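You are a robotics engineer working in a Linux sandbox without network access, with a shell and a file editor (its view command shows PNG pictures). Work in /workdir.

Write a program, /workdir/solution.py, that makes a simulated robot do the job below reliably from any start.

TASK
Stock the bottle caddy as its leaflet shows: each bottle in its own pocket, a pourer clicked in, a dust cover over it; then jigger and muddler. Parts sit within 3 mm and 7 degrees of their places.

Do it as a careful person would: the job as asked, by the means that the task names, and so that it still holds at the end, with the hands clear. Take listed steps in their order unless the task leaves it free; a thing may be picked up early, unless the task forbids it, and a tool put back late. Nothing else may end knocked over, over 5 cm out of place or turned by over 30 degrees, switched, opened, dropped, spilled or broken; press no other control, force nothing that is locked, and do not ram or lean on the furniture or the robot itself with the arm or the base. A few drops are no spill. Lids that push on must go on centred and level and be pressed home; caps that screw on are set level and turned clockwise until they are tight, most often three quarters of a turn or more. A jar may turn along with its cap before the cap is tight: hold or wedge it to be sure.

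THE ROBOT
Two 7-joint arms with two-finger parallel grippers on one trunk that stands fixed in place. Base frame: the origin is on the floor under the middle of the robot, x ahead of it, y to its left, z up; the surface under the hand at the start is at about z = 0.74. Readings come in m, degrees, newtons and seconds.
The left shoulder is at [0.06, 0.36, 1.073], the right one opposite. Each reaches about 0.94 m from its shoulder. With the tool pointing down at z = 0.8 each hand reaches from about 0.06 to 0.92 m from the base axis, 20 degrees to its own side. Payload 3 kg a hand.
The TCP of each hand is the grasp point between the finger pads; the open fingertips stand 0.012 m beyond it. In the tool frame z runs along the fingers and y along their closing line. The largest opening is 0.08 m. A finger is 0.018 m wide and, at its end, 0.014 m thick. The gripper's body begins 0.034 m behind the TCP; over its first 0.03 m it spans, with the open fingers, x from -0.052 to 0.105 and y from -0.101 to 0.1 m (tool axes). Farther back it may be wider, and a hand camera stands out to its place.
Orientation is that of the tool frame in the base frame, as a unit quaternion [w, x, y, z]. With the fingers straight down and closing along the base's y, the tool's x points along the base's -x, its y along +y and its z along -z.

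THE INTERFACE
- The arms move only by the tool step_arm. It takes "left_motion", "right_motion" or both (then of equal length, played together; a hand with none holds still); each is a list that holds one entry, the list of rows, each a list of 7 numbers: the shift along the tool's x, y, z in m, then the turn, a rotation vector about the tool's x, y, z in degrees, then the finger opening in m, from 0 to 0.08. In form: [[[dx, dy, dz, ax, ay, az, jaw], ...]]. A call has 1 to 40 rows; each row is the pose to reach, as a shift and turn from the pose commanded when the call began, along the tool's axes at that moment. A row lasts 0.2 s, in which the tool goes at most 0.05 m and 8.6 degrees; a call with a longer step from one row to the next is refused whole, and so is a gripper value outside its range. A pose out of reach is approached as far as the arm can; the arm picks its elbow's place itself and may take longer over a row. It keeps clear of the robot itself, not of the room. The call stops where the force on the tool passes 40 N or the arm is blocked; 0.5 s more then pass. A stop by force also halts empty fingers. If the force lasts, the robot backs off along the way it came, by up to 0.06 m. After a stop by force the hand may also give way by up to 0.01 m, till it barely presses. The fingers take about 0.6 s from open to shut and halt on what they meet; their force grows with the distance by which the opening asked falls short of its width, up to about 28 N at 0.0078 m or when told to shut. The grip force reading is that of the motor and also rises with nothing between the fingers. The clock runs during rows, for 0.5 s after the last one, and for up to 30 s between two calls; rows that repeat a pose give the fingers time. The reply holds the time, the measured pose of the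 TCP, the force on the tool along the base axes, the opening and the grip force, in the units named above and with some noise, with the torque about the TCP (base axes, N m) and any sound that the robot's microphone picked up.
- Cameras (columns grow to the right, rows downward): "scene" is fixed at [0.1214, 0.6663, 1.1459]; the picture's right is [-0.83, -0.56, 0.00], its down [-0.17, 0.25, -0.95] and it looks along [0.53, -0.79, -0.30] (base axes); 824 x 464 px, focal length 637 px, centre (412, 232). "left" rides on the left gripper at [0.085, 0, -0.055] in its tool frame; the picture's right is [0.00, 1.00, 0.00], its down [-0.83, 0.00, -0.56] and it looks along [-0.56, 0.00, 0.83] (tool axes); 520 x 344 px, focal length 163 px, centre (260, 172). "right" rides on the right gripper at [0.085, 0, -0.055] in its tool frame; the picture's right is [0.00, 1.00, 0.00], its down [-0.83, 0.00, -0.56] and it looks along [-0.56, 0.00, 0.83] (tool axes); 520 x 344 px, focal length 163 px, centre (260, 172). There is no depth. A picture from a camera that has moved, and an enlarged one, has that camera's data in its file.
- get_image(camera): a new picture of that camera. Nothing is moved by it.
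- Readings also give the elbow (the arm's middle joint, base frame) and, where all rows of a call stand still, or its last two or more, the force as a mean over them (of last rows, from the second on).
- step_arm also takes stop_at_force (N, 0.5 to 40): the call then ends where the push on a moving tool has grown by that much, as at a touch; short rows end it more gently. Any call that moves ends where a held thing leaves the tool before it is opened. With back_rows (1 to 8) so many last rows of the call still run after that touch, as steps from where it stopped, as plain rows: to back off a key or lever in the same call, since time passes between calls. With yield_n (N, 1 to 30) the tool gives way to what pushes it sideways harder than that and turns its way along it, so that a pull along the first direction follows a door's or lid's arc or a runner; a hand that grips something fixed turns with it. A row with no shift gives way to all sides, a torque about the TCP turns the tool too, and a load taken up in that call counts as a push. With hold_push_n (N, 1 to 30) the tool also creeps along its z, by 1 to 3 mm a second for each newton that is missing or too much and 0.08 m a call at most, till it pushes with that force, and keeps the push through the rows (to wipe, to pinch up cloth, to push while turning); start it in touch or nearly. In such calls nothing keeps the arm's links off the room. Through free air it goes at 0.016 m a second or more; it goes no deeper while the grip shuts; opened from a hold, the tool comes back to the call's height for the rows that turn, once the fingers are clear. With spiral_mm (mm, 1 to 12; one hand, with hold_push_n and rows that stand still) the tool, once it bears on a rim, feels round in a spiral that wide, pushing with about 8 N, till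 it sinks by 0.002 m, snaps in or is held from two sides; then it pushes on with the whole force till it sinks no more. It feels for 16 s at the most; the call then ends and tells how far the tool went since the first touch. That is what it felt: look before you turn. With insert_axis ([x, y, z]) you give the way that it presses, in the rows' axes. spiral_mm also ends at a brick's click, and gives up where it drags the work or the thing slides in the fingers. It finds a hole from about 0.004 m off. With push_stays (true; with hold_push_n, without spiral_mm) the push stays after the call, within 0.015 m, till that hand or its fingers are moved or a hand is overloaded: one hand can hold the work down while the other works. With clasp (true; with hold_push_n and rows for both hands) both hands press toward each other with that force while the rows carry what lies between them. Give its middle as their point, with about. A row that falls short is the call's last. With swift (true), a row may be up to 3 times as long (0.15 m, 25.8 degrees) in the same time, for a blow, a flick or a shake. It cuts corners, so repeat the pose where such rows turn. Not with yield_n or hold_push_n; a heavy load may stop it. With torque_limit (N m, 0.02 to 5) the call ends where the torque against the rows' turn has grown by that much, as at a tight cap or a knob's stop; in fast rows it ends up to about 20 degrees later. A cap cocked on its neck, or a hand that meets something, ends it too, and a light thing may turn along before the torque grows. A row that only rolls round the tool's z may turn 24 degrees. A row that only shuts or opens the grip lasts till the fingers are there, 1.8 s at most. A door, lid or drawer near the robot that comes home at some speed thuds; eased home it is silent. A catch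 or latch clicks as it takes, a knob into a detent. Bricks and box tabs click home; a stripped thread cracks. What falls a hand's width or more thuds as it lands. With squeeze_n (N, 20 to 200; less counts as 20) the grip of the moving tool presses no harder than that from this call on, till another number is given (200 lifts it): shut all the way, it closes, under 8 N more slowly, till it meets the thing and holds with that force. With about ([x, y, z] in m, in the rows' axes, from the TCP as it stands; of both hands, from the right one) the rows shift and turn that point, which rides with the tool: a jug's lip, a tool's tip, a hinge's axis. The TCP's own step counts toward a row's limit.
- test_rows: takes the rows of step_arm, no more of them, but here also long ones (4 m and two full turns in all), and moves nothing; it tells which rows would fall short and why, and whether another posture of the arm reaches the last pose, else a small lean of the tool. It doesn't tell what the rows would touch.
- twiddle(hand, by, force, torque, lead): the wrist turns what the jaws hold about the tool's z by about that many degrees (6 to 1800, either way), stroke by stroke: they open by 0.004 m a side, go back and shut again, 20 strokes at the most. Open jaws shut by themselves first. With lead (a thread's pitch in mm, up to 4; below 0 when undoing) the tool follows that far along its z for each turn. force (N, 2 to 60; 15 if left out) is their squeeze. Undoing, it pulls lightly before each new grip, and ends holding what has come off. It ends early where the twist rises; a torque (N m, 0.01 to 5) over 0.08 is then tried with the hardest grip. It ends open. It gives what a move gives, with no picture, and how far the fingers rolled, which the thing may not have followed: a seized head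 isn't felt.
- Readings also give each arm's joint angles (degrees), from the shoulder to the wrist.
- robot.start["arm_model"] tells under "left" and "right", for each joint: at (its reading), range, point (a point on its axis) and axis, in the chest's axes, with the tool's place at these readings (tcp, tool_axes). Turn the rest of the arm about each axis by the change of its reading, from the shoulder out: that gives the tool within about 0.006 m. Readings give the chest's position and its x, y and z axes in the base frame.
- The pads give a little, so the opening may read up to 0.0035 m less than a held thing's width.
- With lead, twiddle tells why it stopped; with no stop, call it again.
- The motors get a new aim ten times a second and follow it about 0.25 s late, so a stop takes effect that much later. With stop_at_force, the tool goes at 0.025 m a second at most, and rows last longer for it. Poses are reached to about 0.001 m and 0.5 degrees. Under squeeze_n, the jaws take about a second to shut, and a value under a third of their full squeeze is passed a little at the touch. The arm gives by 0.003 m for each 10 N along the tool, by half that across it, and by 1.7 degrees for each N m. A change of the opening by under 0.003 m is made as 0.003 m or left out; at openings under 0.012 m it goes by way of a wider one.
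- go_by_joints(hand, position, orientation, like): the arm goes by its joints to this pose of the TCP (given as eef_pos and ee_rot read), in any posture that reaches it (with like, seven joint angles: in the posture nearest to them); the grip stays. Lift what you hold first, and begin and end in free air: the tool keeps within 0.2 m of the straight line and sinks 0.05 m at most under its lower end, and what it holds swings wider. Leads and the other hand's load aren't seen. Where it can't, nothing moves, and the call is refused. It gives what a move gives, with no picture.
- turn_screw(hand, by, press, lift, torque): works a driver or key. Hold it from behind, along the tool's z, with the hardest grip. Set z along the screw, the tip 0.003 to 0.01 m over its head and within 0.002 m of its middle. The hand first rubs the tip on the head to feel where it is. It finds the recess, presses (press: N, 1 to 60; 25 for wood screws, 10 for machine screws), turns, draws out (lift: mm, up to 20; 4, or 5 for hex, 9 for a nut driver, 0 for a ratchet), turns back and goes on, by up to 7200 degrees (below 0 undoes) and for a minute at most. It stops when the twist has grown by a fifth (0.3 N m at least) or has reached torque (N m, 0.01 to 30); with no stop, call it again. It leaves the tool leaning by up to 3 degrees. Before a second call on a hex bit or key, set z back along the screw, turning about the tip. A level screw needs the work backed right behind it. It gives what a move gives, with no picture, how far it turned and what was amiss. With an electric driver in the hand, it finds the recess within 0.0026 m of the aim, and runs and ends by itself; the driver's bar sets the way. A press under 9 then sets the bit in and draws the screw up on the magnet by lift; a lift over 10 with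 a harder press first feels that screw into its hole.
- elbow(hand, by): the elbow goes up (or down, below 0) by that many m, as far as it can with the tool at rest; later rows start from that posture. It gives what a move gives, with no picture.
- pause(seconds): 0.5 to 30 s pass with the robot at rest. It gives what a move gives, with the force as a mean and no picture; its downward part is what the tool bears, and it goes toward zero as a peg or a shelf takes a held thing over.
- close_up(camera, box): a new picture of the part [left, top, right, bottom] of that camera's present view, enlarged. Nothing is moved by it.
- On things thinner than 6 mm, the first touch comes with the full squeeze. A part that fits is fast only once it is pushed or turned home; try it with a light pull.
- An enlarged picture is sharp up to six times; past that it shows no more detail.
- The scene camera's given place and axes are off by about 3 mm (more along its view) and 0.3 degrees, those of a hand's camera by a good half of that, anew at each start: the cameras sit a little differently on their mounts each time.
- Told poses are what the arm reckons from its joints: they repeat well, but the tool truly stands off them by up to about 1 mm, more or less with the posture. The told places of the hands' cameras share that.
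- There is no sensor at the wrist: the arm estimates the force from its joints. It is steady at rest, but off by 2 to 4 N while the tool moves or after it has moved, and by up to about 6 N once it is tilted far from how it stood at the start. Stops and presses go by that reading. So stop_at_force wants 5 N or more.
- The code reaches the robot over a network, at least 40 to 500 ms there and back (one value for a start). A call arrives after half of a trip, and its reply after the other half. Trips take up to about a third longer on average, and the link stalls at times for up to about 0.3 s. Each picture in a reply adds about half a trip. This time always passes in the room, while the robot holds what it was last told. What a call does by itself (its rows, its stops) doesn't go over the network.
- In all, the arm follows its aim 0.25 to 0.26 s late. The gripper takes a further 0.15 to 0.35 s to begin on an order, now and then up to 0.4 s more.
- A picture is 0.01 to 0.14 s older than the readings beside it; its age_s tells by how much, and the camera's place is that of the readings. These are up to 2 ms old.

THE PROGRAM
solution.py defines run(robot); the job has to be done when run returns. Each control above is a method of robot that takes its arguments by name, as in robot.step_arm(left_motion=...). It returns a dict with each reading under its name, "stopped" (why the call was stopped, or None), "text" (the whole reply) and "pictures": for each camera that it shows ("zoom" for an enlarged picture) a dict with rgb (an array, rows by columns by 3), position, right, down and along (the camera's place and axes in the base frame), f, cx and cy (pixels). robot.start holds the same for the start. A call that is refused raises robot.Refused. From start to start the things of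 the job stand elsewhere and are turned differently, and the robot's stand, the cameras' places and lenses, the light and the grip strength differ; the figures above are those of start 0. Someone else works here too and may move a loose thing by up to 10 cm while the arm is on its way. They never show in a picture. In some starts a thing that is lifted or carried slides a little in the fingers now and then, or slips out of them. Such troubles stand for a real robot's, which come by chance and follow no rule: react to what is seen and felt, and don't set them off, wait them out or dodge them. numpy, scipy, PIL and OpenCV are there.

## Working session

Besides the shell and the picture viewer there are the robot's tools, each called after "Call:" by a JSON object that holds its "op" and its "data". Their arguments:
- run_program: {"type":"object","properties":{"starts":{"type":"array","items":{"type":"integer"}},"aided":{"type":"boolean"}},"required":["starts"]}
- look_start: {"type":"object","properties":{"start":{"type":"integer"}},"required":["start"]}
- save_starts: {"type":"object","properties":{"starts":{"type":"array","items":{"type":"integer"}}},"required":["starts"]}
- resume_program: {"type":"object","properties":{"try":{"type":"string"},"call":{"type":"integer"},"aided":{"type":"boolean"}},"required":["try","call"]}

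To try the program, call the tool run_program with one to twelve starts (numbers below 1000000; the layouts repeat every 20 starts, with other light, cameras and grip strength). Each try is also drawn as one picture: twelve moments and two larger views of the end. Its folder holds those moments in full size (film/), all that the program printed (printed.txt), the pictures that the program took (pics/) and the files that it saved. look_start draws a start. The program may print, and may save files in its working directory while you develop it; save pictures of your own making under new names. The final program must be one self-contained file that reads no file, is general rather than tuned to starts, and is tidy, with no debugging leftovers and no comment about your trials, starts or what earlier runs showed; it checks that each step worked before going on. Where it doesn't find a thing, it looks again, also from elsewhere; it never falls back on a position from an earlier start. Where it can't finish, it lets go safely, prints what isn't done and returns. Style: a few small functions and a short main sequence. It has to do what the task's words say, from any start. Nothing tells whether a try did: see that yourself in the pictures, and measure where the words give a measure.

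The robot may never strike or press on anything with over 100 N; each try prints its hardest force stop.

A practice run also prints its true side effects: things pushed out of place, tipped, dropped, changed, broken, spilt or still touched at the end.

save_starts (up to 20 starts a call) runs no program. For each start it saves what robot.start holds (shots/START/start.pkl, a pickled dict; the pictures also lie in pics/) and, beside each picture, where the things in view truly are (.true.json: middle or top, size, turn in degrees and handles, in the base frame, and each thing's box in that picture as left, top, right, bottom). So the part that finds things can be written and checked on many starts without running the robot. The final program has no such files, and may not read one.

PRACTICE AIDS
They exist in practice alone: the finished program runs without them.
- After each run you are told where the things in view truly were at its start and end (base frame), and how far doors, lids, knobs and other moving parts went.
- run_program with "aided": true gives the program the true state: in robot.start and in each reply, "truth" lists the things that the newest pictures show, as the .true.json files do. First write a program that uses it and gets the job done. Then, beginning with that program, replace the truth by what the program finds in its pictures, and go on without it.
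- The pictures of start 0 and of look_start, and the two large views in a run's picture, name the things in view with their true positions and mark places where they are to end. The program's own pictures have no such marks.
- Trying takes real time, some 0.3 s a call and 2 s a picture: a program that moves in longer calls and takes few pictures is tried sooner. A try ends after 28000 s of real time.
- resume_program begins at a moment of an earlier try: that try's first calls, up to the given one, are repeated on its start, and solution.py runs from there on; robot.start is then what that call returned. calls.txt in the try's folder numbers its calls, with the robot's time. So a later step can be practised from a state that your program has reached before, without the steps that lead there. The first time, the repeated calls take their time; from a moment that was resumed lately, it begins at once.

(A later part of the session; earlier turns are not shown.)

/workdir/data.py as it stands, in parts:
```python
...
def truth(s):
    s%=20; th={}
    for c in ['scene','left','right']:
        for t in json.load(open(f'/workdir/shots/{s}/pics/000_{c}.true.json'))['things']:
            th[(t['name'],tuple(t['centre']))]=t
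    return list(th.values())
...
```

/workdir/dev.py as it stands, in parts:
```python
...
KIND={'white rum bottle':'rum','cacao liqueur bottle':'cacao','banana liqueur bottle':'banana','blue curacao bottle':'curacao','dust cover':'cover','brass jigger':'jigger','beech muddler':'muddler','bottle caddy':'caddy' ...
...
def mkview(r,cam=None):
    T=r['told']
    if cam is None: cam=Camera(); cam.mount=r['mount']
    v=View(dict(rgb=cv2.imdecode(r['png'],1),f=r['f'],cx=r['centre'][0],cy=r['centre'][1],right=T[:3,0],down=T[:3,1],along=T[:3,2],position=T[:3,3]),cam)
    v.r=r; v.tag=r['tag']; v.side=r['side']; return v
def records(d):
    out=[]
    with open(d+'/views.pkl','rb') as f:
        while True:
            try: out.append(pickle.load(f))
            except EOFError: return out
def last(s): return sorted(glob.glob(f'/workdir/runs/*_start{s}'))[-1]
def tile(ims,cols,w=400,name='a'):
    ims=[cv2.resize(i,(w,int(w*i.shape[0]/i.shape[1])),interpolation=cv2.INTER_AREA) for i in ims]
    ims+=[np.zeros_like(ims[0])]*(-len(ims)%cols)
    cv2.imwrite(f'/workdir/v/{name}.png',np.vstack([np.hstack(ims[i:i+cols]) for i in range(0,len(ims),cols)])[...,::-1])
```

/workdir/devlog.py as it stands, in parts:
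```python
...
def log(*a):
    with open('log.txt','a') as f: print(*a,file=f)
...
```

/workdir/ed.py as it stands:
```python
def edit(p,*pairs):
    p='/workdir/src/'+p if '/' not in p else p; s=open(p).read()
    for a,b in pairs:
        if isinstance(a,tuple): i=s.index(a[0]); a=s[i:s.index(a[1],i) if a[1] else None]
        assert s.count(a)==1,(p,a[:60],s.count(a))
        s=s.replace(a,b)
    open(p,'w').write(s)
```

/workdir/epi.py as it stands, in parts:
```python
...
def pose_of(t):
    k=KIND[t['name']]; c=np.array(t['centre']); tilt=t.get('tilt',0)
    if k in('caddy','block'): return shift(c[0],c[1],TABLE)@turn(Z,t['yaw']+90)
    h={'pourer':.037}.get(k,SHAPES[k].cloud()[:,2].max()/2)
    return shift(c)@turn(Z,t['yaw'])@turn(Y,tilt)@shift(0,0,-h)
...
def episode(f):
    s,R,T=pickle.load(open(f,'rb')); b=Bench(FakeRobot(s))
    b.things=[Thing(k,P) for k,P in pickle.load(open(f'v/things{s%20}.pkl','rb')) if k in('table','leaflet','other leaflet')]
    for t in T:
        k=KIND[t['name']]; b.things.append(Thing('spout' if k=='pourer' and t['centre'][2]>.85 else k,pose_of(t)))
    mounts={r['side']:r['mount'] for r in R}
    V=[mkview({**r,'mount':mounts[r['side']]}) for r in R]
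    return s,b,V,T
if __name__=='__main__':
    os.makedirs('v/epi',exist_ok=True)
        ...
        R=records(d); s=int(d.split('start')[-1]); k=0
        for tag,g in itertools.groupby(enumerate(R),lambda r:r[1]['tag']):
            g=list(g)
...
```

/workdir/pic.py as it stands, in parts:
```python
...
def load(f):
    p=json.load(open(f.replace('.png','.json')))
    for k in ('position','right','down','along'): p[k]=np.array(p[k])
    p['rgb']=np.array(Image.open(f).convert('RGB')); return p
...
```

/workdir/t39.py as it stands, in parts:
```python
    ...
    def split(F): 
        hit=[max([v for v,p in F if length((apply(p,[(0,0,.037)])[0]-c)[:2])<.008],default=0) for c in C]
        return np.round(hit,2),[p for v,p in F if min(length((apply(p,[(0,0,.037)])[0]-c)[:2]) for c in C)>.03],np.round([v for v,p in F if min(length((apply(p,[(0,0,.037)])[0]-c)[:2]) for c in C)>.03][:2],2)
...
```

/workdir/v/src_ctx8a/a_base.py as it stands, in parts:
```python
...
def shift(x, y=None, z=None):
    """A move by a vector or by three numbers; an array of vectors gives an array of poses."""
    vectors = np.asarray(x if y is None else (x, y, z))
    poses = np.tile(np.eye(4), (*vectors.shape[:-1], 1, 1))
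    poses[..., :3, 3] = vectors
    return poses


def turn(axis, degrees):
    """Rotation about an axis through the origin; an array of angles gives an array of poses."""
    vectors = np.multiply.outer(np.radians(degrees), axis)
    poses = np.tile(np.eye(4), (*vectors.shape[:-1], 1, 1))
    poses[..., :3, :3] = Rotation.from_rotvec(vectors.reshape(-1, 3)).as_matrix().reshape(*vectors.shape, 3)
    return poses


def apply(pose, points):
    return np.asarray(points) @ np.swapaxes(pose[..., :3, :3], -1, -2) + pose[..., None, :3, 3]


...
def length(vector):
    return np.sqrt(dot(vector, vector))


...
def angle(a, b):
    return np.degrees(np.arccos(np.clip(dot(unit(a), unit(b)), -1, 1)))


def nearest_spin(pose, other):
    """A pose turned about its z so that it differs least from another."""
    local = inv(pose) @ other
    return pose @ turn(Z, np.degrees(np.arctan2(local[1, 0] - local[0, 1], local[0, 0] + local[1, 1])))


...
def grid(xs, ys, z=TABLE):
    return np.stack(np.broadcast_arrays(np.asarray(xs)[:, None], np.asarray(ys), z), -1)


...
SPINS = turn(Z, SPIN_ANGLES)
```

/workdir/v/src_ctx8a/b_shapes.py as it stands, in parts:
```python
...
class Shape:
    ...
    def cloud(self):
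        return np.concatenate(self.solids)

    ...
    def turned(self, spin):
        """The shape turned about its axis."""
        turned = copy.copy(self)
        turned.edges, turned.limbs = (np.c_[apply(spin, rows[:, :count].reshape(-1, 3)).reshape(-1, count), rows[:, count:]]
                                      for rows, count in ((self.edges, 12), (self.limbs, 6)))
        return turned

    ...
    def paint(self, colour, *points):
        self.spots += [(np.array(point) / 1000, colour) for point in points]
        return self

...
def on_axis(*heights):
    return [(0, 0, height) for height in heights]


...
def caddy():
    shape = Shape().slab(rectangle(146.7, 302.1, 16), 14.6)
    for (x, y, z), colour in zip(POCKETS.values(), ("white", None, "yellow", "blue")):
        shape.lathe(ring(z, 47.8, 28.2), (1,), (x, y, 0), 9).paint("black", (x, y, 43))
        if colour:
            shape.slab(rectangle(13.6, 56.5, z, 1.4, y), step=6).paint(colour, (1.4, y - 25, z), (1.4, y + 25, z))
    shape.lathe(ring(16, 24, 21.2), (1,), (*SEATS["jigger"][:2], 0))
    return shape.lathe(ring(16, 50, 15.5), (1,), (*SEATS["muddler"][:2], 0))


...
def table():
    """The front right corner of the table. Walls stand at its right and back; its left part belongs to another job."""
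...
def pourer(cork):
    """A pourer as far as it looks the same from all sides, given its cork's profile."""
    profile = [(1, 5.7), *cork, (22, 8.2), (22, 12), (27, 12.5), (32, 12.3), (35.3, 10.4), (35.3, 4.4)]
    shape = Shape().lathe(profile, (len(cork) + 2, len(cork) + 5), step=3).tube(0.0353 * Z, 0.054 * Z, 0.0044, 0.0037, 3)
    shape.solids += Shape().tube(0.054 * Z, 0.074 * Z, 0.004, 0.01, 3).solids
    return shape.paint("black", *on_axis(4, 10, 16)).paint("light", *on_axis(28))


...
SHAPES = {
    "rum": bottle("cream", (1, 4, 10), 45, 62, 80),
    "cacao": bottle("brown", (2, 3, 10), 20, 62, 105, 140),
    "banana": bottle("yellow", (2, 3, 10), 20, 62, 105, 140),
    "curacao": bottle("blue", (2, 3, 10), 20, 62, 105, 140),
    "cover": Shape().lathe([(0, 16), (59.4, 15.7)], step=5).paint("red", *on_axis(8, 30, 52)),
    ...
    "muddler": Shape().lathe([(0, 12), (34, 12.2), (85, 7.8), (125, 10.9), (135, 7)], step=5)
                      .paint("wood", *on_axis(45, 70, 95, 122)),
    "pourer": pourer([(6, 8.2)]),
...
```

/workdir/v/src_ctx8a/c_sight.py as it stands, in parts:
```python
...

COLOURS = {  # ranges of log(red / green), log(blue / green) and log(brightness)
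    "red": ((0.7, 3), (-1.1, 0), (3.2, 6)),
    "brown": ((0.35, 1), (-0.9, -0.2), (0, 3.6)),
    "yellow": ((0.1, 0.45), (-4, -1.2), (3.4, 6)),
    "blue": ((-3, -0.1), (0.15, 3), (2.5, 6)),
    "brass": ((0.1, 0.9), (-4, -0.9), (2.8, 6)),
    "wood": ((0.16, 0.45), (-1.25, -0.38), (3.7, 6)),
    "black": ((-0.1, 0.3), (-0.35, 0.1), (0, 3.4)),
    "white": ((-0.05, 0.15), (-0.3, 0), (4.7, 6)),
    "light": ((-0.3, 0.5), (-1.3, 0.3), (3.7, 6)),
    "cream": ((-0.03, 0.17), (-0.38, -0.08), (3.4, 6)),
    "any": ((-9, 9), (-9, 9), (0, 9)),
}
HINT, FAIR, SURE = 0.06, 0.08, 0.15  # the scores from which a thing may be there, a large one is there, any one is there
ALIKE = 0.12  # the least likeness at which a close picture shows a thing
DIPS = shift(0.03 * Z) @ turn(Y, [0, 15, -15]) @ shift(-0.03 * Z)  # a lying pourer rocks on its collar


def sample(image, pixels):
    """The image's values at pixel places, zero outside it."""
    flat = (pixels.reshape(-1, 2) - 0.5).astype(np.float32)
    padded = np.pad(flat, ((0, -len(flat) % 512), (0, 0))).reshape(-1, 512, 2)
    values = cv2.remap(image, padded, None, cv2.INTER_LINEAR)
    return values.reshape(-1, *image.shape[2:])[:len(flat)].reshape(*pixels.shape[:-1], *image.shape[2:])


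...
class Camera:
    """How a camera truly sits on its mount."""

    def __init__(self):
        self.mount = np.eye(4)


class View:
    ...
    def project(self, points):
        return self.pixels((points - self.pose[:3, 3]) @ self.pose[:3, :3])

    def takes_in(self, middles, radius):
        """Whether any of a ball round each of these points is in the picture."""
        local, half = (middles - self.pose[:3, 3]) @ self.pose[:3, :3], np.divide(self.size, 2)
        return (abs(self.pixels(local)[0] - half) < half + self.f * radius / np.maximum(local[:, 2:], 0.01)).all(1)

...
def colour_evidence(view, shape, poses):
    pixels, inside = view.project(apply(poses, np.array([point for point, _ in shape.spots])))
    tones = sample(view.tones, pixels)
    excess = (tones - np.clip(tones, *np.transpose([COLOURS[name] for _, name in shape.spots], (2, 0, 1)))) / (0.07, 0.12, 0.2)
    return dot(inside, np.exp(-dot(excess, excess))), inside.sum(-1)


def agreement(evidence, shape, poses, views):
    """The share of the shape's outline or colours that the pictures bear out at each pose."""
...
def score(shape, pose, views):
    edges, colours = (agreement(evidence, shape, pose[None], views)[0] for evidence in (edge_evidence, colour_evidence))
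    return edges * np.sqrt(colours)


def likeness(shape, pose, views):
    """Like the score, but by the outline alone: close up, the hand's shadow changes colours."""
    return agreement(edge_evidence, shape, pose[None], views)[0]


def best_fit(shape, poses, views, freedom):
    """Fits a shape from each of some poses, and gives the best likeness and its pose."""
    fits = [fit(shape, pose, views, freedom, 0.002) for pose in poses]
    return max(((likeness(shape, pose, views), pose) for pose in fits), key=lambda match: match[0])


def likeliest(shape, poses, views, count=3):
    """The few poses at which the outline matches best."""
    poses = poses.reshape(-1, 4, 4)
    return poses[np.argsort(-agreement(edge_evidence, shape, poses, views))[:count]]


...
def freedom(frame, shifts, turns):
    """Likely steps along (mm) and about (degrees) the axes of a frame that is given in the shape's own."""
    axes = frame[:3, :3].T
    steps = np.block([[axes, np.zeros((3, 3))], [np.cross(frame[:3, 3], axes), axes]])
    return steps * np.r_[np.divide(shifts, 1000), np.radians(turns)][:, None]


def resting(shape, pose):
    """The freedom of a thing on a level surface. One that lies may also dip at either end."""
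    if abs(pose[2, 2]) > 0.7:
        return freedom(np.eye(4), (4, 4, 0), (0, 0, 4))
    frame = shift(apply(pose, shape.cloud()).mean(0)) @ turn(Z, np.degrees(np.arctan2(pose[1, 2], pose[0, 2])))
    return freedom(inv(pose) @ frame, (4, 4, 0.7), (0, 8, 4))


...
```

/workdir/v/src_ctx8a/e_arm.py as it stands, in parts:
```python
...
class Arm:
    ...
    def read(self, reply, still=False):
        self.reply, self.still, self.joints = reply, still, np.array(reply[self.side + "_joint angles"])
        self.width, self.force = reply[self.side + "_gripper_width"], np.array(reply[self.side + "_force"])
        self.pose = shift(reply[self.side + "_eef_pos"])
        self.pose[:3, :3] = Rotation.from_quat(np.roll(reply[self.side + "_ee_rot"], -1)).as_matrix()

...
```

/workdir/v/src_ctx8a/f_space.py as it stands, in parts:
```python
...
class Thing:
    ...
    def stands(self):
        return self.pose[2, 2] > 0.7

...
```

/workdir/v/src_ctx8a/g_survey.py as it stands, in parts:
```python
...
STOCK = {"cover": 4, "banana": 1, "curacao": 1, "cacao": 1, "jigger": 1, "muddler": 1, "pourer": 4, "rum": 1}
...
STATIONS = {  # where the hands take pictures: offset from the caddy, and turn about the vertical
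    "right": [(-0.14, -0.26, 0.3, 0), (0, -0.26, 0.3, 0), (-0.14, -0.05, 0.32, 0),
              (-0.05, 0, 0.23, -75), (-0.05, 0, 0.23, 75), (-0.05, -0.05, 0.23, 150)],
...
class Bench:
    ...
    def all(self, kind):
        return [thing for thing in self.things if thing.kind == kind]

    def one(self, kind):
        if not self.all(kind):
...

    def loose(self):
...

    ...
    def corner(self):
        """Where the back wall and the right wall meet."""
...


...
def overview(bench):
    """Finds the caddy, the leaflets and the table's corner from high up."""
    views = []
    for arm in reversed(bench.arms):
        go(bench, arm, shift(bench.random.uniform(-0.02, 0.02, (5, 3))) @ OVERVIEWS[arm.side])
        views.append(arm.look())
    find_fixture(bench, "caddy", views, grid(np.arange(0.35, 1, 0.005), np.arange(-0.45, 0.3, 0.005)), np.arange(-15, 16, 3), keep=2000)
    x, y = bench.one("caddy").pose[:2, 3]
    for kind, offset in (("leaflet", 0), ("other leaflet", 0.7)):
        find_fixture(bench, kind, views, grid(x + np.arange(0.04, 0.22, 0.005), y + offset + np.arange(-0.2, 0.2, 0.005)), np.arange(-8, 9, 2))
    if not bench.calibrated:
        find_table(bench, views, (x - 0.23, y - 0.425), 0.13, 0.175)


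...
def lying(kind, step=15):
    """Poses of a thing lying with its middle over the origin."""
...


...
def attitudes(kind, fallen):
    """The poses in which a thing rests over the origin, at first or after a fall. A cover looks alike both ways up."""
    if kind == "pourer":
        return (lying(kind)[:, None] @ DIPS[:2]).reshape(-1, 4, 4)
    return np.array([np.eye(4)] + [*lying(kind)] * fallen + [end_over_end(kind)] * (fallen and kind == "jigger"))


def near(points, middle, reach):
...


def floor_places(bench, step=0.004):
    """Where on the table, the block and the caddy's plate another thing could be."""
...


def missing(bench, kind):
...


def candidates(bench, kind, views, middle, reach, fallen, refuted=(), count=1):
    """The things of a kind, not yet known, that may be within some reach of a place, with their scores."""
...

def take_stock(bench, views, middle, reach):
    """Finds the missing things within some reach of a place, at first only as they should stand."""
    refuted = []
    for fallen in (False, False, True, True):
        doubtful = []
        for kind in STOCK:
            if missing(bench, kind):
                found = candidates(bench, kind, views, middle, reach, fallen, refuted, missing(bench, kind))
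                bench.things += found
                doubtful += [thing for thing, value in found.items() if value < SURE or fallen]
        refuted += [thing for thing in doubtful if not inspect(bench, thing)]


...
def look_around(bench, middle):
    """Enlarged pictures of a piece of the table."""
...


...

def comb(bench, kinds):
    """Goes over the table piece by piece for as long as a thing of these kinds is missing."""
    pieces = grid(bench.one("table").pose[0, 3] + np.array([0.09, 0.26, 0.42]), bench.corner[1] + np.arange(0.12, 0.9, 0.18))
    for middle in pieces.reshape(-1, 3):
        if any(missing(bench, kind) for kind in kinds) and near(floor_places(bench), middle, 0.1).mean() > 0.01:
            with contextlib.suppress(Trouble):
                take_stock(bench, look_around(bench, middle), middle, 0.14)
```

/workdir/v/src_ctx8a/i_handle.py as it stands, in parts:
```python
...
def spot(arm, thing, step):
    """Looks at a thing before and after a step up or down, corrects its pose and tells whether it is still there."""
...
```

View /workdir/v/a.png

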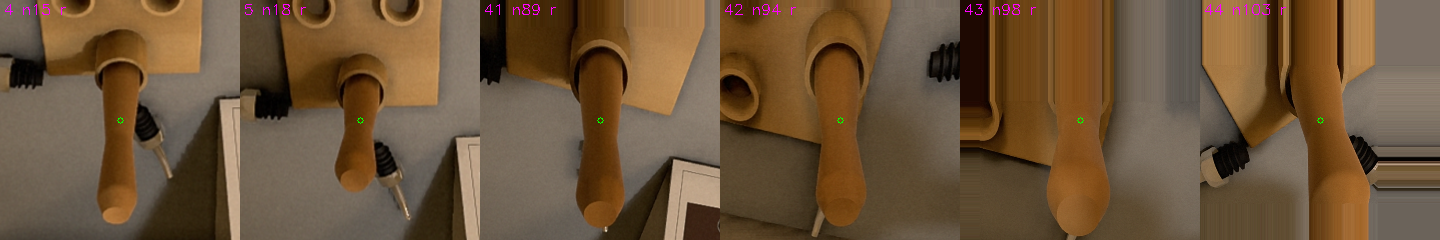

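```bash
cd /workdir && cat > t49.py <<'E'
"""tones of things per start and camera, from first surveys -> v/tones.pkl"""
import sys; __name__='x'; exec(open('epi.py').read())
out=[]
for d in sorted(glob.glob('runs/0[12]*_start*')):
    if not os.path.exists(d+'/views.pkl'): continue
    s=int(d.split('start')[-1]); R=[]
    with open(d+'/views.pkl','rb') as f:
        try:
            while len(R)<38: R.append(pickle.load(f))
        except EOFError: pass
    if len(R)<30 or 'mount' not in R[0] or any(o[0]==s for o in out): continue
    fx={k:P for k,P in pickle.load(open(f'v/things{s%20}.pkl','rb'))}
    T=[(KIND[t['name']],pose_of({'tilt':0,**t})) for t in truth(s%20) if t['name'] in KIND and t['name'] not in('caddy leaflet','pourer')]
    row={}
    for r in R:
        if r.get('load') or r['eef'][2,3]<.95: continue
        v=mkview(r); full=v.f<200
        def add(name,pts):
            px,ins=v.project(pts); row.setdefault((r['side'],name),[]).extend(sample(v.tones,px)[ins])
        if full:
            for k in('leaflet','other leaflet'):
                add('paper',apply(fx[k],np.array([(x,y,1.78*x+1) for x in(20,50,80,110,140) for y in(-206,206)])/1000))
            add('table',grid(fx['table'][0,3]+np.arange(.02,.3,.02),fx['table'][1,3]+np.arange(.05,.9,.03)).reshape(-1,3))
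            row[r['side'],'all']=v.tones[:200].reshape(-1,3)[::17]
        else:
            for k,P in T:
                if k!='caddy': add(k,apply(P,np.array([p for p,_ in SHAPES[k].spots])))
    out.append((s,{k:np.median(v,0) for k,v in row.items() if len(v)>2}))
pickle.dump(out,open('v/tones.pkl','wb')); print(len(out))
names=sorted({k[1] for _,r in out for k in r}); np.set_printoptions(precision=2)
for n in names:
    print('%-8s'%n,end=' ')
    for ref in (None,'paper','table','all','block'):
        a=np.array([r[sd,n][:2]-(r[sd,ref][:2] if ref else 0) for _,r in out for sd in('left','right') if (sd,n) in r and (not ref or (sd,ref) in r)])
        print(ref,np.percentile(a[:,0],[1,99]),np.percentile(a[:,1],[1,99]),end=' | ')
    print(len(a))
E
time python3 t49.py
```

```text
48
all      None [0.04 0.23] [-0.39 -0.16] | paper [-0.01  0.14] [-0.21 -0.  ] | table [-0.03  0.14] [-0.24  0.09] | all [0. 0.] [0. 0.] | block [-0.18 -0.04] [0.18 0.42] | 48
banana   None [0.13 0.53] [-2.54 -0.57] | paper [0.11 0.46] [-2.41 -0.4 ] | table [0.12 0.46] [-2.44 -0.36] | all [0.04 0.38] [-2.26 -0.21] | block [-0.06  0.29] [-1.88  0.1 ] | 46
block    None [0.14 0.28] [-0.7  -0.48] | paper [0.13 0.21] [-0.54 -0.34] | table [0.11 0.22] [-0.53 -0.29] | all [0.04 0.18] [-0.42 -0.18] | block [0. 0.] [0. 0.] | 50
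cacao    None [-0.47  0.88] [-0.89  0.59] | paper [-0.5   0.78] [-0.69  0.74] | table [-0.49  0.78] [-0.67  0.74] | all [-0.57  0.72] [-0.53  0.88] | block [-0.71  0.66] [-0.14  1.18] | 48
cover    None [1.18 1.68] [-0.78 -0.36] | paper [1.1 1.6] [-0.62 -0.2 ] | table [1.08 1.6 ] [-0.54 -0.18] | all [1.02 1.55] [-0.61 -0.06] | block [0.92 1.42] [-0.1   0.23] | 50
curacao  None [-0.89  0.74] [-0.57  0.74] | paper [-0.93  0.67] [-0.37  0.9 ] | table [-0.93  0.7 ] [-0.39  0.89] | all [-1.03  0.6 ] [-0.21  1.02] | block [-1.07 -0.32] [0.68 1.3 ] | 48
jigger   None [0.09 0.46] [-1.76 -0.29] | paper [0.06 0.39] [-1.61 -0.16] | table [0.06 0.41] [-1.63 -0.18] | all [-0.01  0.38] [-1.58 -0.02] | block [-0.15  0.23] [-1.27  0.35] | 48
muddler  None [0.35 0.52] [-1.38 -0.99] | paper [0.32 0.41] [-1.19 -0.83] | table [0.33 0.43] [-1.21 -0.85] | all [0.24 0.36] [-1.09 -0.64] | block [0.13 0.24] [-0.79 -0.45] | 25
paper    None [-0.    0.13] [-0.21 -0.1 ] | paper [0. 0.] [0. 0.] | table [-0.04  0.04] [-0.05  0.1 ] | all [-0.14  0.01] [0.   0.21] | block [-0.21 -0.13] [0.34 0.54] | 48
rum      None [-0.37  0.27] [-1.53  0.57] | paper [-0.45  0.2 ] [-1.42  0.74] | table [-0.44  0.22] [-1.43  0.72] | all [-0.54  0.13] [-1.28  0.92] | block [-0.18  0.03] [-1.44  0.36] | 37
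table    None [-0.02  0.14] [-0.26 -0.08] | paper [-0.04  0.04] [-0.1   0.05] | table [0. 0.] [0. 0.] | all [-0.14  0.03] [-0.09  0.24] | block [-0.22 -0.11] [0.29 0.53] | 48
real	0m25.305s
user	0m24.648s
sys	0m0.631s
```

```bash
cd /workdir && cat > t50.py <<'E'
"""per-spot tones after white balance"""
import sys; __name__='x'; exec(open('epi.py').read())
S={}; seen=set(); casts=[]
for d in sorted(glob.glob('runs/0[12]*_start*')):
    if not os.path.exists(d+'/views.pkl'): continue
    s=int(d.split('start')[-1]); R=[]
    with open(d+'/views.pkl','rb') as f:
        try:
            while len(R)<38: R.append(pickle.load(f))
        except EOFError: pass
    if len(R)<30 or 'mount' not in R[0] or s in seen: continue
    seen.add(s); fx={k:P for k,P in pickle.load(open(f'v/things{s%20}.pkl','rb'))}
    T=[(KIND[t['name']],pose_of({'tilt':0,**t})) for t in truth(s%20) if t['name'] in KIND and t['name'] not in('caddy leaflet','pourer')]
    T+=[(k,P) for k,P in pickle.load(open(f'v/things{s%20}.pkl','rb')) if k in('pourer','leaflet')]
    cast={}
    for r in R:
        if r.get('load') or r['eef'][2,3]<.95: continue
        v=mkview(r)
        if v.f<200 and r['side'] not in cast:
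            px,ins=v.project((grid(np.arange(-.22,.1,.01),np.arange(-.35,.45,.01))+(*fx['caddy'][:2,3],0)).reshape(-1,3))
            t=sample(v.tones,px)[ins]; m=np.median(t,0)
            px,ins=v.project(grid(fx['table'][0,3]+np.arange(.02,.3,.02),fx['table'][1,3]+np.arange(.05,.9,.03)).reshape(-1,3))
            cast[r['side']]=(m-(.06,-.17,0))*(1,1,0); casts.append([*m,*(m-np.median(sample(v.tones,px)[ins],0))])
        elif v.f>200 and r['side'] in cast:
            for k,P in T:
                if agreement(edge_evidence,SHAPES[k],P[None],[v])[0]<(.12 if k!='pourer' else .1): continue
                px,ins=v.project(apply(P,np.array([p for p,_ in SHAPES[k].spots])))
                for (p,c),t,i in zip(SHAPES[k].spots,sample(v.tones,px),ins):
                    if i: S.setdefault((k,c),[]).append(t-cast[r['side']])
np.set_printoptions(precision=2); print(np.percentile(casts,[0,50,100],axis=0).T)
for k,a in sorted(S.items()): print('%-22s'%(k,),len(a),*np.percentile(a,[3,10,50,90,97],axis=0).T)
E
time python3 t50.py
```

```text
[[-0.08  0.06  0.14]
 [-0.27 -0.14 -0.07]
 [ 4.28  4.57  4.9 ]
 [-0.03  0.    0.03]
 [-0.02  0.    0.05]
 [-0.08 -0.01  0.07]]
('banana', 'yellow')   1444 [0.23 0.25 0.33 0.41 0.51] [-2.88 -2.68 -2.15 -1.4  -0.47] [2.74 3.51 3.79 4.09 4.25]
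('block', 'wood')      1464 [0.16 0.19 0.24 0.37 0.4 ] [-1.3  -1.07 -0.57 -0.47 -0.39] [3.66 4.   4.57 4.81 4.9 ]
('cacao', 'brown')     1376 [0.06 0.19 0.66 0.98 1.07] [-1.02 -0.83 -0.48 -0.21 -0.03] [2.03 2.54 3.01 3.97 4.29]
('caddy', 'black')     4014 [0.04 0.12 0.29 0.53 0.65] [-0.59 -0.51 -0.31 -0.11 -0.02] [1.99 2.16 3.18 3.86 4.05]
('caddy', 'blue')      1989 [-0.71 -0.61 -0.27 -0.01  0.14] [-0.11  0.03  0.28  0.46  0.52] [3.57 3.7  4.21 4.64 4.88]
('caddy', 'white')     2188 [0.01 0.02 0.05 0.12 0.16] [-0.36 -0.25 -0.16 -0.12 -0.09] [4.4  4.71 5.15 5.29 5.35]
('caddy', 'yellow')    1968 [0.15 0.17 0.21 0.31 0.35] [-2.14 -1.98 -1.53 -0.89 -0.76] [3.74 3.89 4.32 4.69 4.85]
('cover', 'red')       5418 [0.59 0.89 1.5  1.82 2.07] [-0.96 -0.85 -0.52 -0.29 -0.2 ] [3.11 3.24 3.51 4.02 4.29]
('curacao', 'blue')    1531 [-1.22 -1.02 -0.55 -0.05  0.05] [-0.06  0.07  0.52  0.79  1.06] [2.81 3.11 3.63 4.14 4.42]
('jigger', 'brass')    1431 [0.06 0.21 0.33 0.87 1.1 ] [-2.13 -1.88 -1.59 -0.85 -0.4 ] [3.06 3.24 3.69 4.75 5.28]
('leaflet', 'white')   1375 [0.02 0.04 0.07 0.09 0.15] [-0.32 -0.21 -0.19 -0.14 -0.1 ] [3.69 4.71 5.02 5.18 5.22]
('muddler', 'wood')    295 [0.34 0.37 0.43 0.49 0.51] [-1.48 -1.42 -1.22 -0.88 -0.8 ] [3.51 3.6  3.85 4.25 4.4 ]
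('pourer', 'black')    2516 [-0.01  0.02  0.1   0.2   0.26] [-0.45 -0.34 -0.2  -0.1  -0.04] [2.1  2.22 2.63 3.46 4.16]
('pourer', 'light')    827 [0.02 0.06 0.14 0.19 0.23] [-0.53 -0.48 -0.35 -0.17 -0.11] [2.34 2.67 4.49 4.92 5.25]
('rum', 'cream')       733 [-0.    0.02  0.07  0.13  0.16] [-0.43 -0.35 -0.26 -0.17 -0.13] [3.78 4.04 4.41 4.74 4.89]
real	0m34.180s
user	0m34.317s
sys	0m0.654s
```

```bash
cd /workdir
python3 - <<'E'
from ed import edit
edit('b_shapes.py',
 ('.paint("black", (x, y, 43))','.paint("dark", (x, y, 43))'),
 ('.paint("wood", *on_axis(45, 70, 95, 122))','.paint("beech", *on_axis(45, 70, 95, 122))'))
edit('c_sight.py',
 (('COLOURS = {','HINT, FAIR'),'''COLOURS = {  # ranges of log(red / green), log(blue / green) and log(brightness)
    "red": ((0.7, 3), (-1.1, -0.1), (3, 6)),
    "brown": ((0.35, 1.05), (-1, -0.2), (0, 3.7)),
    "yellow": ((0.13, 0.45), (-4, -1.2), (3.4, 6)),
    "blue": ((-3, -0.1), (0.15, 3), (2.5, 6)),
    "brass": ((0.15, 0.9), (-4, -0.9), (2.8, 6)),
    "wood": ((0.16, 0.4), (-1.1, -0.4), (3.7, 6)),
    "beech": ((0.35, 0.52), (-1.5, -0.85), (3.4, 6)),
    "dark": ((0.05, 0.55), (-0.55, -0.05), (0, 3.8)),
    "black": ((-0.02, 0.21), (-0.36, -0.04), (0, 3.4)),
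    "white": ((-0.05, 0.15), (-0.3, 0), (4.7, 6)),
    "light": ((-0.1, 0.35), (-1, 0.1), (3.7, 6)),
    "cream": ((0, 0.16), (-0.42, -0.13), (3.5, 6)),
    "any": ((-9, 9), (-9, 9), (0, 9)),
}
GREY = np.array([0.06, -0.17, 0])  # the table's colour
'''),
 ('DIPS = shift(0.03 * Z) @ turn(Y, [0, 15, -15]) @ shift(-0.03 * Z)  # a lying pourer rocks on its collar\n',
  'DIPS = {0: 1, 16: 0.92, -8: 0.85}  # the angles by which a lying pourer may dip its spout, and how readily each is believed\n'),
 ('''    """How a camera truly sits on its mount."""

    def __init__(self):
        self.mount = np.eye(4)
''','''    """How a camera truly sits on its mount, and its colour cast."""

    def __init__(self):
        self.mount, self.cast = np.eye(4), np.zeros(3)
'''),
 ('''    def takes_in(self''','''    def tones_at(self, points):
        pixels, inside = self.project(points)
        return sample(self.tones, pixels) - self.camera.cast, inside

    def balance(self, points):
        """Corrects the camera's colour cast by points that lie mostly on the bare table."""
        tones, inside = self.tones_at(points)
        self.camera.cast += (np.median(tones[inside], 0) - GREY) * (1, 1, 0)

    def takes_in(self'''),
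 ('''    pixels, inside = view.project(apply(poses, np.array([point for point, _ in shape.spots])))
    tones = sample(view.tones, pixels)
''','''    tones, inside = view.tones_at(apply(poses, np.array([point for point, _ in shape.spots])))
'''),
 (('def resting(',None),'''def level_frame(pose, point):
    """An upright frame at a point of a lying thing, with its x along the thing."""
    return shift(apply(pose, [point])[0]) @ turn(Z, np.degrees(np.arctan2(pose[1, 2], pose[0, 2])))


def resting(shape, pose):
    """The freedom of a thing that stands or lies on a level surface."""
    if abs(pose[2, 2]) > 0.7:
        return freedom(np.eye(4), (4, 4, 0), (0, 0, 4))
    return freedom(inv(pose) @ level_frame(pose, shape.cloud().mean(0)), (4, 4, 0.7), (0, 0, 4))


def dipped(pose, dip):
    """The pose of a lying pourer that has rocked on its collar."""
    return level_frame(pose, 0.03 * Z) @ turn(Y, 90 + dip) @ shift(-0.03 * Z)


def fit_pourer(pose, views):
    """Finds how a lying pourer dips and where its spout is bent to: likeness, pose and shape."""
    fits, roll = [], freedom(np.eye(4), (0, 0, 0), (0, 0, 15))
    for (dip, trust), spin in itertools.product(DIPS.items(), SPINS[::3]):
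        start, shape = dipped(pose, dip), SHAPES["spout"].turned(spin)
        value, rolled = best_fit(shape, [start], views, np.r_[resting(shape, start), roll])
        upright = nearest_spin(rolled, start)
        fits.append((value * trust, upright, shape.turned(inv(upright) @ rolled)))
    return max(fits, key=lambda match: match[0])


def locate(thing, views):
    """Corrects the pose of a thing that close pictures show within a centimetre of it; gives the likeness, or else 0."""
    shape, steps, pivot = SHAPES[thing.kind], np.arange(-0.01, 0.011, 0.002), shift(thing.middle())
    turns = turn(Z, [0] if thing.stands() else np.arange(-16, 17, 4))
    poses = shift(grid(steps, steps, 0).reshape(-1, 1, 3)) @ pivot @ turns @ inv(pivot) @ thing.pose
    value, pose = best_fit(shape, likeliest(shape, poses, views), views, resting(shape, thing.pose))
    if thing.kind == "pourer":
        value, pose, shape = fit_pourer(pose, views)
    note("spot", thing, value, pose)
    if value < ALIKE * (1.15 if thing.kind == "pourer" else 1.4):
        return 0
    thing.pose, thing.shape = pose, shape
    return value
'''))
edit('g_survey.py',
 ('(0, -0.26, 0.3, 0)','(0, -0.18, 0.3, 0)'),
 ('''    x, y = bench.one("caddy").pose[:2, 3]
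''','''    x, y = bench.one("caddy").pose[:2, 3]
    for view in views:
        view.balance(grid(x + np.arange(-0.22, 0.1, 0.01), y + np.arange(-0.35, 0.45, 0.01)))
'''),
 ('return (lying(kind)[:, None] @ DIPS[:2]).reshape(-1, 4, 4)','return np.array([dipped(pose, dip) for pose in lying(kind) for dip in DIPS if dip >= 0])'),
 ('''def take_stock(bench, views, middle, reach):
    """Finds the missing things within some reach of a place, at first only as they should stand."""''',
  '''def take_stock(bench, views, middle, reach, sure=SURE):
    """Finds the missing things within some reach of a place, at first only as they should stand."""'''),
 ('if value < SURE or fallen]','if value < sure or fallen]'),
 (('def comb(',None),'''def comb(bench, kinds):
    """Goes over the table piece by piece, from the block on, for as long as a thing of these kinds is missing."""
    pieces = grid(bench.one("table").pose[0, 3] + np.array([0.09, 0.26, 0.42]), bench.corner[1] + np.arange(0.12, 0.9, 0.18))
    start = apply(bench.one("caddy").pose, [(0.07, -0.27, 0)])[0]
    for middle in sorted(pieces.reshape(-1, 3), key=lambda middle: length(middle - start)):
        if any(missing(bench, kind) for kind in kinds) and near(floor_places(bench), middle, 0.1).mean() > 0.01:
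            with contextlib.suppress(Trouble):
                take_stock(bench, look_around(bench, middle), middle, 0.14, np.inf)
'''))
E
cat > t51.py <<'E'
"""locate on true pairs and on phantoms"""
exec(open('dev.py').read())
import re
D=pickle.load(open('v/pairs.pkl','rb')); got=[]
def note(k,t,v=0,p=None): got[:]=[v,p]
if sys.argv[1]=='t':
  for d,a,b,t,pose,val in D:
    V=[mkview(a),mkview(b)]; c=np.array(t['centre']); th=Thing('pourer',shift(.003,-.002,0)@dipped(pose,0)); locate(th,V)
    v,p=got; print('%.2f/%d/%.0f/%.1f'%(v,t['tilt'],angle(p[:3,2],Z),1000*length(apply(p,[.037*Z])[0]-c)),end=' ')
else:
  for s in (195,181):
    R=records(last(s)); L=open(last(s)+'/log.txt').read(); seen=[]
    for m in re.finditer(r'inspect (\d+) pourer \[(.*?)\]\n(?:  see.*\n)*(?:    spot.*\n)+  refuted',L):
        n=int(m[1]); c=np.array(m[2].split(),float)
        if any(length(c-o)<.02 for o in seen): continue
        seen.append(c); V=[mkview(r) for r in R if r['n']>n][:2] if 0 else [mkview(r) for r in [r for r in R if r['n']>n][:2]]
        poses=(shift(grid(c[0]+np.arange(-.02,.021,.004),c[1]+np.arange(-.02,.021,.004),c[2]-.0125).reshape(-1,1,3))@attitudes('pourer',False)).reshape(-1,4,4)
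        th=Thing('pourer',likeliest(SHAPES['pourer'],poses,V,1)[0]); locate(th,V); print('%.2f'%got[0]+(str(c) if got[0]>.12 else ''),end=' ',flush=True)
E
export OMP_NUM_THREADS=1 OPENBLAS_NUM_THREADS=1; (time python3 t51.py t > o1.txt 2>&1) 2>&1 | grep real & python3 t51.py p > o2.txt 2>&1; wait; cat o1.txt; echo; cat o2.txt
```

```text
real	0m37.960s
0.20/90/90/1.8 0.21/90/90/1.9 0.21/90/90/2.3 0.21/90/90/1.9 0.22/90/90/2.0 0.10/90/90/0.8 0.25/90/90/2.8 0.28/90/90/2.2 0.27/90/90/1.3 0.23/90/90/2.5 0.30/90/90/2.1 0.29/90/90/1.3 0.28/90/90/1.6 0.26/90/90/1.0 0.25/90/90/1.1 0.26/90/90/0.5 0.26/90/90/1.1 0.25/90/90/1.3 0.21/90/90/1.4 0.27/90/90/0.8 0.21/90/90/1.3 0.25/90/91/1.0 0.27/90/90/0.8 0.30/90/90/0.8 0.23/90/90/1.4 0.23/90/90/2.1 0.24/90/90/1.5 0.26/90/90/2.2 0.26/90/90/1.3 0.27/90/90/0.5 0.28/90/90/0.5 0.29/90/90/1.8 0.24/90/90/0.5 0.27/90/90/1.0 0.30/90/90/1.3 0.24/106/106/1.9 0.25/90/90/3.8 0.31/90/90/0.5 0.28/90/90/1.0 0.23/90/90/1.5 0.28/90/90/1.9 0.27/90/90/1.7 0.29/90/90/1.7 0.29/90/90/0.8 0.25/90/90/1.0 0.26/106/106/1.1 0.24/90/90/1.2 0.22/90/90/1.2 0.29/90/90/1.2 0.22/90/90/0.7 0.31/90/90/0.8 0.21/90/90/1.3 0.27/90/90/1.5 
0.04 0.08 0.07 0.04 0.07 0.08 0.03 0.10 0.05 0.06 0.07 0.03 0.07 0.06 0.03 0.05 0.06 0.03 0.05 0.05 0.06 0.03 0.05 0.07 0.04 0.09 0.08 0.04 0.06 0.05 0.08 0.08 0.03 0.01 0.05 0.09 0.04 0.09 0.04 0.07 0.05 0.04 0.08 0.07 0.06 0.04 0.05 0.06 0.05 0.04 0.03 0.08 0.04 0.03 0.03 0.06 0.12 0.07 0.05 0.09 0.05 0.04 0.03 0.08 0.02 0.04 0.05 0.02 0.05 0.06 0.05 0.04 0.08 0.04 0.08 0.05 0.07 0.03 0.08 0.06 
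```

```bash
cd /workdir && python3 - <<'E'
s=open('epi.py').read()
s=s.replace("""    V=[mkview({**r,'mount':mounts[r['side']]}) for r in R]
""","""    V=[mkview({**r,'mount':mounts[r['side']]}) for r in R]
    for v in V: v.camera.cast=v.r['cast']
""")
s=s.replace("""        for tag,g in itertools""","""        cast={}; cy=pickle.load(open(f'v/things{s%20}.pkl','rb')); cy=dict(cy)['caddy'][:2,3]
        for r in R[:2]:
            v=mkview(r); v.balance(grid(cy[0]+np.arange(-.22,.1,.01),cy[1]+np.arange(-.35,.45,.01))); cast[r['side']]=v.camera.cast
        for r in R: r['cast']=cast[r['side']]
        for tag,g in itertools""").replace("k<4","k<3")
open('epi.py','w').write(s)
open('t43.py','w').write('''"""afresh stock search on episodes: true scores | best phantom"""
import sys; ARG=sys.argv[1:]; __name__='x'; exec(open('epi.py').read())
for f in sorted(glob.glob('v/epi/*.pkl'))[int(ARG[0])::2]:
    s,b,V,T=episode(f)
    if not b.all('caddy'): continue
    c=b.one('caddy').pose[:3,3]
    for t in b.things:
        if t.kind=='spout' or t.kind in STOCK and t.pose[2,3]>.753 and abs(t.pose[:2,3]-c[:2])[0]<.07 and abs(t.pose[1,3]-c[1])<.14 and t.kind!='pourer': t.stocked=True
    true=b.loose(); t0=time.time(); print(f[6:-4],end=': '); HINT=0
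    for k in STOCK:
        mine=[t for t in true if t.kind==k]
        if not mine: continue
        b.things=[t for t in b.things if t not in mine]
        found=candidates(b,k,V,np.zeros(3),np.inf,False,(),len(mine)+1); b.things+=mine
        hit=[v for t,v in found.items() if min(length(t.middle()-o.middle()) for o in mine)<.008]; ph=[v for v in found.values() if v not in hit]
        if len(hit)<len(mine) or min(hit)<.17 or max(ph,default=0)>.09 or k=='pourer': print(k[:4],*['%.2f'%v for v in hit],'MISS'*(len(mine)-len(hit)),'| %.2f'%max(ph,default=0),end='; ')
    print('%.0fs'%(time.time()-t0),flush=True)
''')
E
rm -rf v/epi; export OMP_NUM_THREADS=1 OPENBLAS_NUM_THREADS=1; python3 epi.py > /dev/null; ls v/epi | wc -l; timeout 540 python3 t43.py 0 > o1.txt 2>&1 & timeout 540 python3 t43.py 1 > o2.txt 2>&1; wait; cat o1.txt o2.txt | sort
```

```text
38
120_0: pour 0.27 0.22 0.21 0.18  | 0.08; rum 0.30  | 0.09; 33s
120_1: pour 0.24 0.18  | 0.07; 11s
123_0: pour 0.24 0.23 0.16 0.12  | 0.07; 35s
123_1: pour 0.22 0.17  | 0.07; 11s
125_0: pour 0.20 0.19 0.17 0.16  | 0.08; rum 0.23  | 0.09; 31s
125_1: pour 0.10  | 0.07; 11s
127_0: mudd 0.30  | 0.11; pour 0.24 0.21 0.18 0.10  | 0.06; 33s
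127_1: mudd 0.33  | 0.10; pour 0.25 0.20 0.14  | 0.05; 11s
128_0: cove 0.44 0.41 0.39 MISS | 0.12; mudd 0.29  | 0.11; pour 0.20 0.19 0.17 0.16  | 0.09; 34s
139_0: mudd 0.31  | 0.12; pour 0.20 0.19 0.18 0.17  | 0.08; 34s
161_0: mudd 0.33  | 0.13; pour 0.23 0.23 0.20 0.12  | 0.07; 33s
161_1: mudd 0.34  | 0.13; pour 0.23 0.19 0.18 0.18  | 0.09; 15s
161_2: pour 0.23 0.19  | 0.10; 10s
164_0: mudd 0.29  | 0.10; pour 0.18 0.17 0.15 0.15  | 0.07; 33s
170_0: mudd 0.34  | 0.10; pour 0.21 0.18 0.16 0.12  | 0.08; 34s
170_1: mudd 0.36  | 0.13; pour 0.17  | 0.06; 12s
171_0: mudd 0.31  | 0.14; pour 0.21 0.21 0.19 0.16  | 0.08; rum 0.21  | 0.09; 41s
171_1: cove 0.44 0.41 0.35 MISS | 0.06; mudd 0.32  | 0.14; pour 0.22 0.21 0.15  | 0.11; 11s
171_2: cove 0.45 0.42 0.36 MISS | 0.05; mudd 0.32  | 0.14; pour 0.22 0.21 0.13  | 0.07; 15s
172_0: mudd 0.32  | 0.14; pour 0.20 0.19 0.16 0.13  | 0.08; 31s
172_1: mudd 0.33  | 0.13; pour 0.13  | 0.08; 15s
172_2: mudd 0.32  | 0.15; pour 0.09  | 0.07; 12s
173_0: pour 0.23 0.19 0.19 0.17  | 0.07; 46s
173_1: pour 0.21 0.18 0.17  | 0.08; 12s
173_2: mudd 0.35  | 0.13; pour 0.20 0.16  | 0.08; 14s
181_0: mudd 0.32  | 0.11; pour 0.21 0.20 0.18 0.12  | 0.08; 35s
181_1: mudd 0.32  | 0.12; pour 0.20 0.15 0.13  | 0.07; 16s
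181_2: mudd 0.32  | 0.09; pour 0.15 0.14 0.08  | 0.05; 10s
186_0: mudd 0.35  | 0.12; pour 0.22 0.21 0.19 0.17  | 0.12; rum 0.28  | 0.09; 44s
186_1: mudd 0.36  | 0.17; pour 0.17 0.16  | 0.07; 15s
191_0: mudd 0.29  | 0.14; pour 0.21 0.21 0.17 0.16  | 0.09; rum 0.24  | 0.10; 45s
191_1: cove 0.44 0.42 0.37 MISS | 0.06; mudd 0.31  | 0.13; pour 0.21 0.21 0.20 0.18  | 0.09; 14s
191_2: cove 0.43 0.42 0.36 MISS | 0.06; mudd 0.30  | 0.13; pour 0.18  | 0.06; 16s
192_0: mudd 0.32  | 0.14; pour 0.23 0.22 0.18 0.15  | 0.10; 42s
195_0: pour 0.20 0.18 0.17 MISS | 0.08; 45s
195_2: mudd 0.24  | 0.11; pour MISS | 0.06; 16s
```

```bash
cd /workdir && cat > t52.py <<'E'
import sys; __name__='x'; exec(open('epi.py').read())
ims=[]; np.set_printoptions(precision=2)
for f in ('128_0','191_1','171_1'):
    s,b,V,T=episode(f'v/epi/{f}.pkl')
    t=min(b.all('cover'),key=lambda t:score(t.shape,t.pose,V)); print(f,t.middle(),score(t.shape,t.pose,V),likeness(t.shape,t.pose,V), near(floor_places(b),t.middle(),.03).sum())
    for v in V:
        px,ins=v.project(t.middle()[None])
        if ins[0] and v.f>200:
            sc=v.f/length(t.middle()-v.pose[:3,3])*.06
            ims.append(cv2.resize(cv2.getRectSubPix(v.rgb,(int(2*sc),int(2*sc)),tuple(map(float,px[0]))),(200,200))); cv2.putText(ims[-1],f,(3,14),0,.5,(255,0,255),1)
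            print('  ',likeness(t.shape,t.pose,[v]).round(2),*v.tones_at(apply(t.pose,np.array([p for p,_ in t.shape.spots])))[0])
tile(ims[:21],7,200)
E
python3 t52.py
```

```text
128_0 [ 0.64 -0.39  0.77] 0.37064499118853034 0.39919687249783037 107
   0.39 [ 1.77 -0.67  3.42] [ 2.09 -0.63  3.21] [ 1.73 -0.77  3.42]
   0.38 [ 1.87 -0.67  3.28] [ 1.96 -0.61  3.24] [ 1.82 -0.65  3.34]
   0.41 [ 1.08 -0.39  3.74] [ 1.28 -0.36  3.8 ] [ 1.66 -0.81  3.47]
   0.24 [ 1.66 -0.55  3.47] [ 1.66 -0.49  3.53] [ 0.23 -0.68  3.49]
   0.35 [ 1.64 -0.51  3.43] [ 1.69 -0.51  3.45] [ 0.01 -0.03  0.  ]
   0.42 [ 1.62 -0.39  3.42] [ 1.61 -0.58  3.41] [ 1.61 -0.85  3.54]
   0.42 [ 1.58 -0.44  3.38] [ 1.63 -0.54  3.37] [ 1.63 -0.76  3.52]
   0.35 [ 1.59 -0.57  3.37] [ 1.61 -0.52  3.41] [ 1.72 -0.66  3.46]
   0.07 [ 0.26 -2.5   4.25] [ 1.74 -0.53  3.41] [ 0.01 -0.04  0.  ]
191_1 [ 0.65 -0.37  0.77] 0.0004447660892424167 0.3257651904631121 113
   0.28 [ 0.46 -1.35  3.57] [ 0.53 -1.37  3.39] [ 0.52 -1.43  3.34]
   0.28 [ 0.49 -1.41  3.53] [ 0.38 -0.84  4.15] [ 0.36 -0.71  4.39]
   0.32 [ 0.52 -1.4   3.5 ] [ 0.39 -0.88  4.07] [ 0.35 -0.71  4.31]
171_1 [ 0.65 -0.37  0.77] 0.0002115451923797794 0.242226069479436 113
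   0.21 [ 0.47 -1.39  3.64] [ 0.48 -1.33  3.59] [ 0.51 -1.35  3.54]
   0.24 [ 0.48 -1.4   3.56] [ 0.36 -0.75  4.23] [ 0.41 -0.64  4.41]
   0.21 [ 0.46 -1.42  3.69] [ 0.37 -0.78  4.34] [ 0.34 -0.68  4.53]
```

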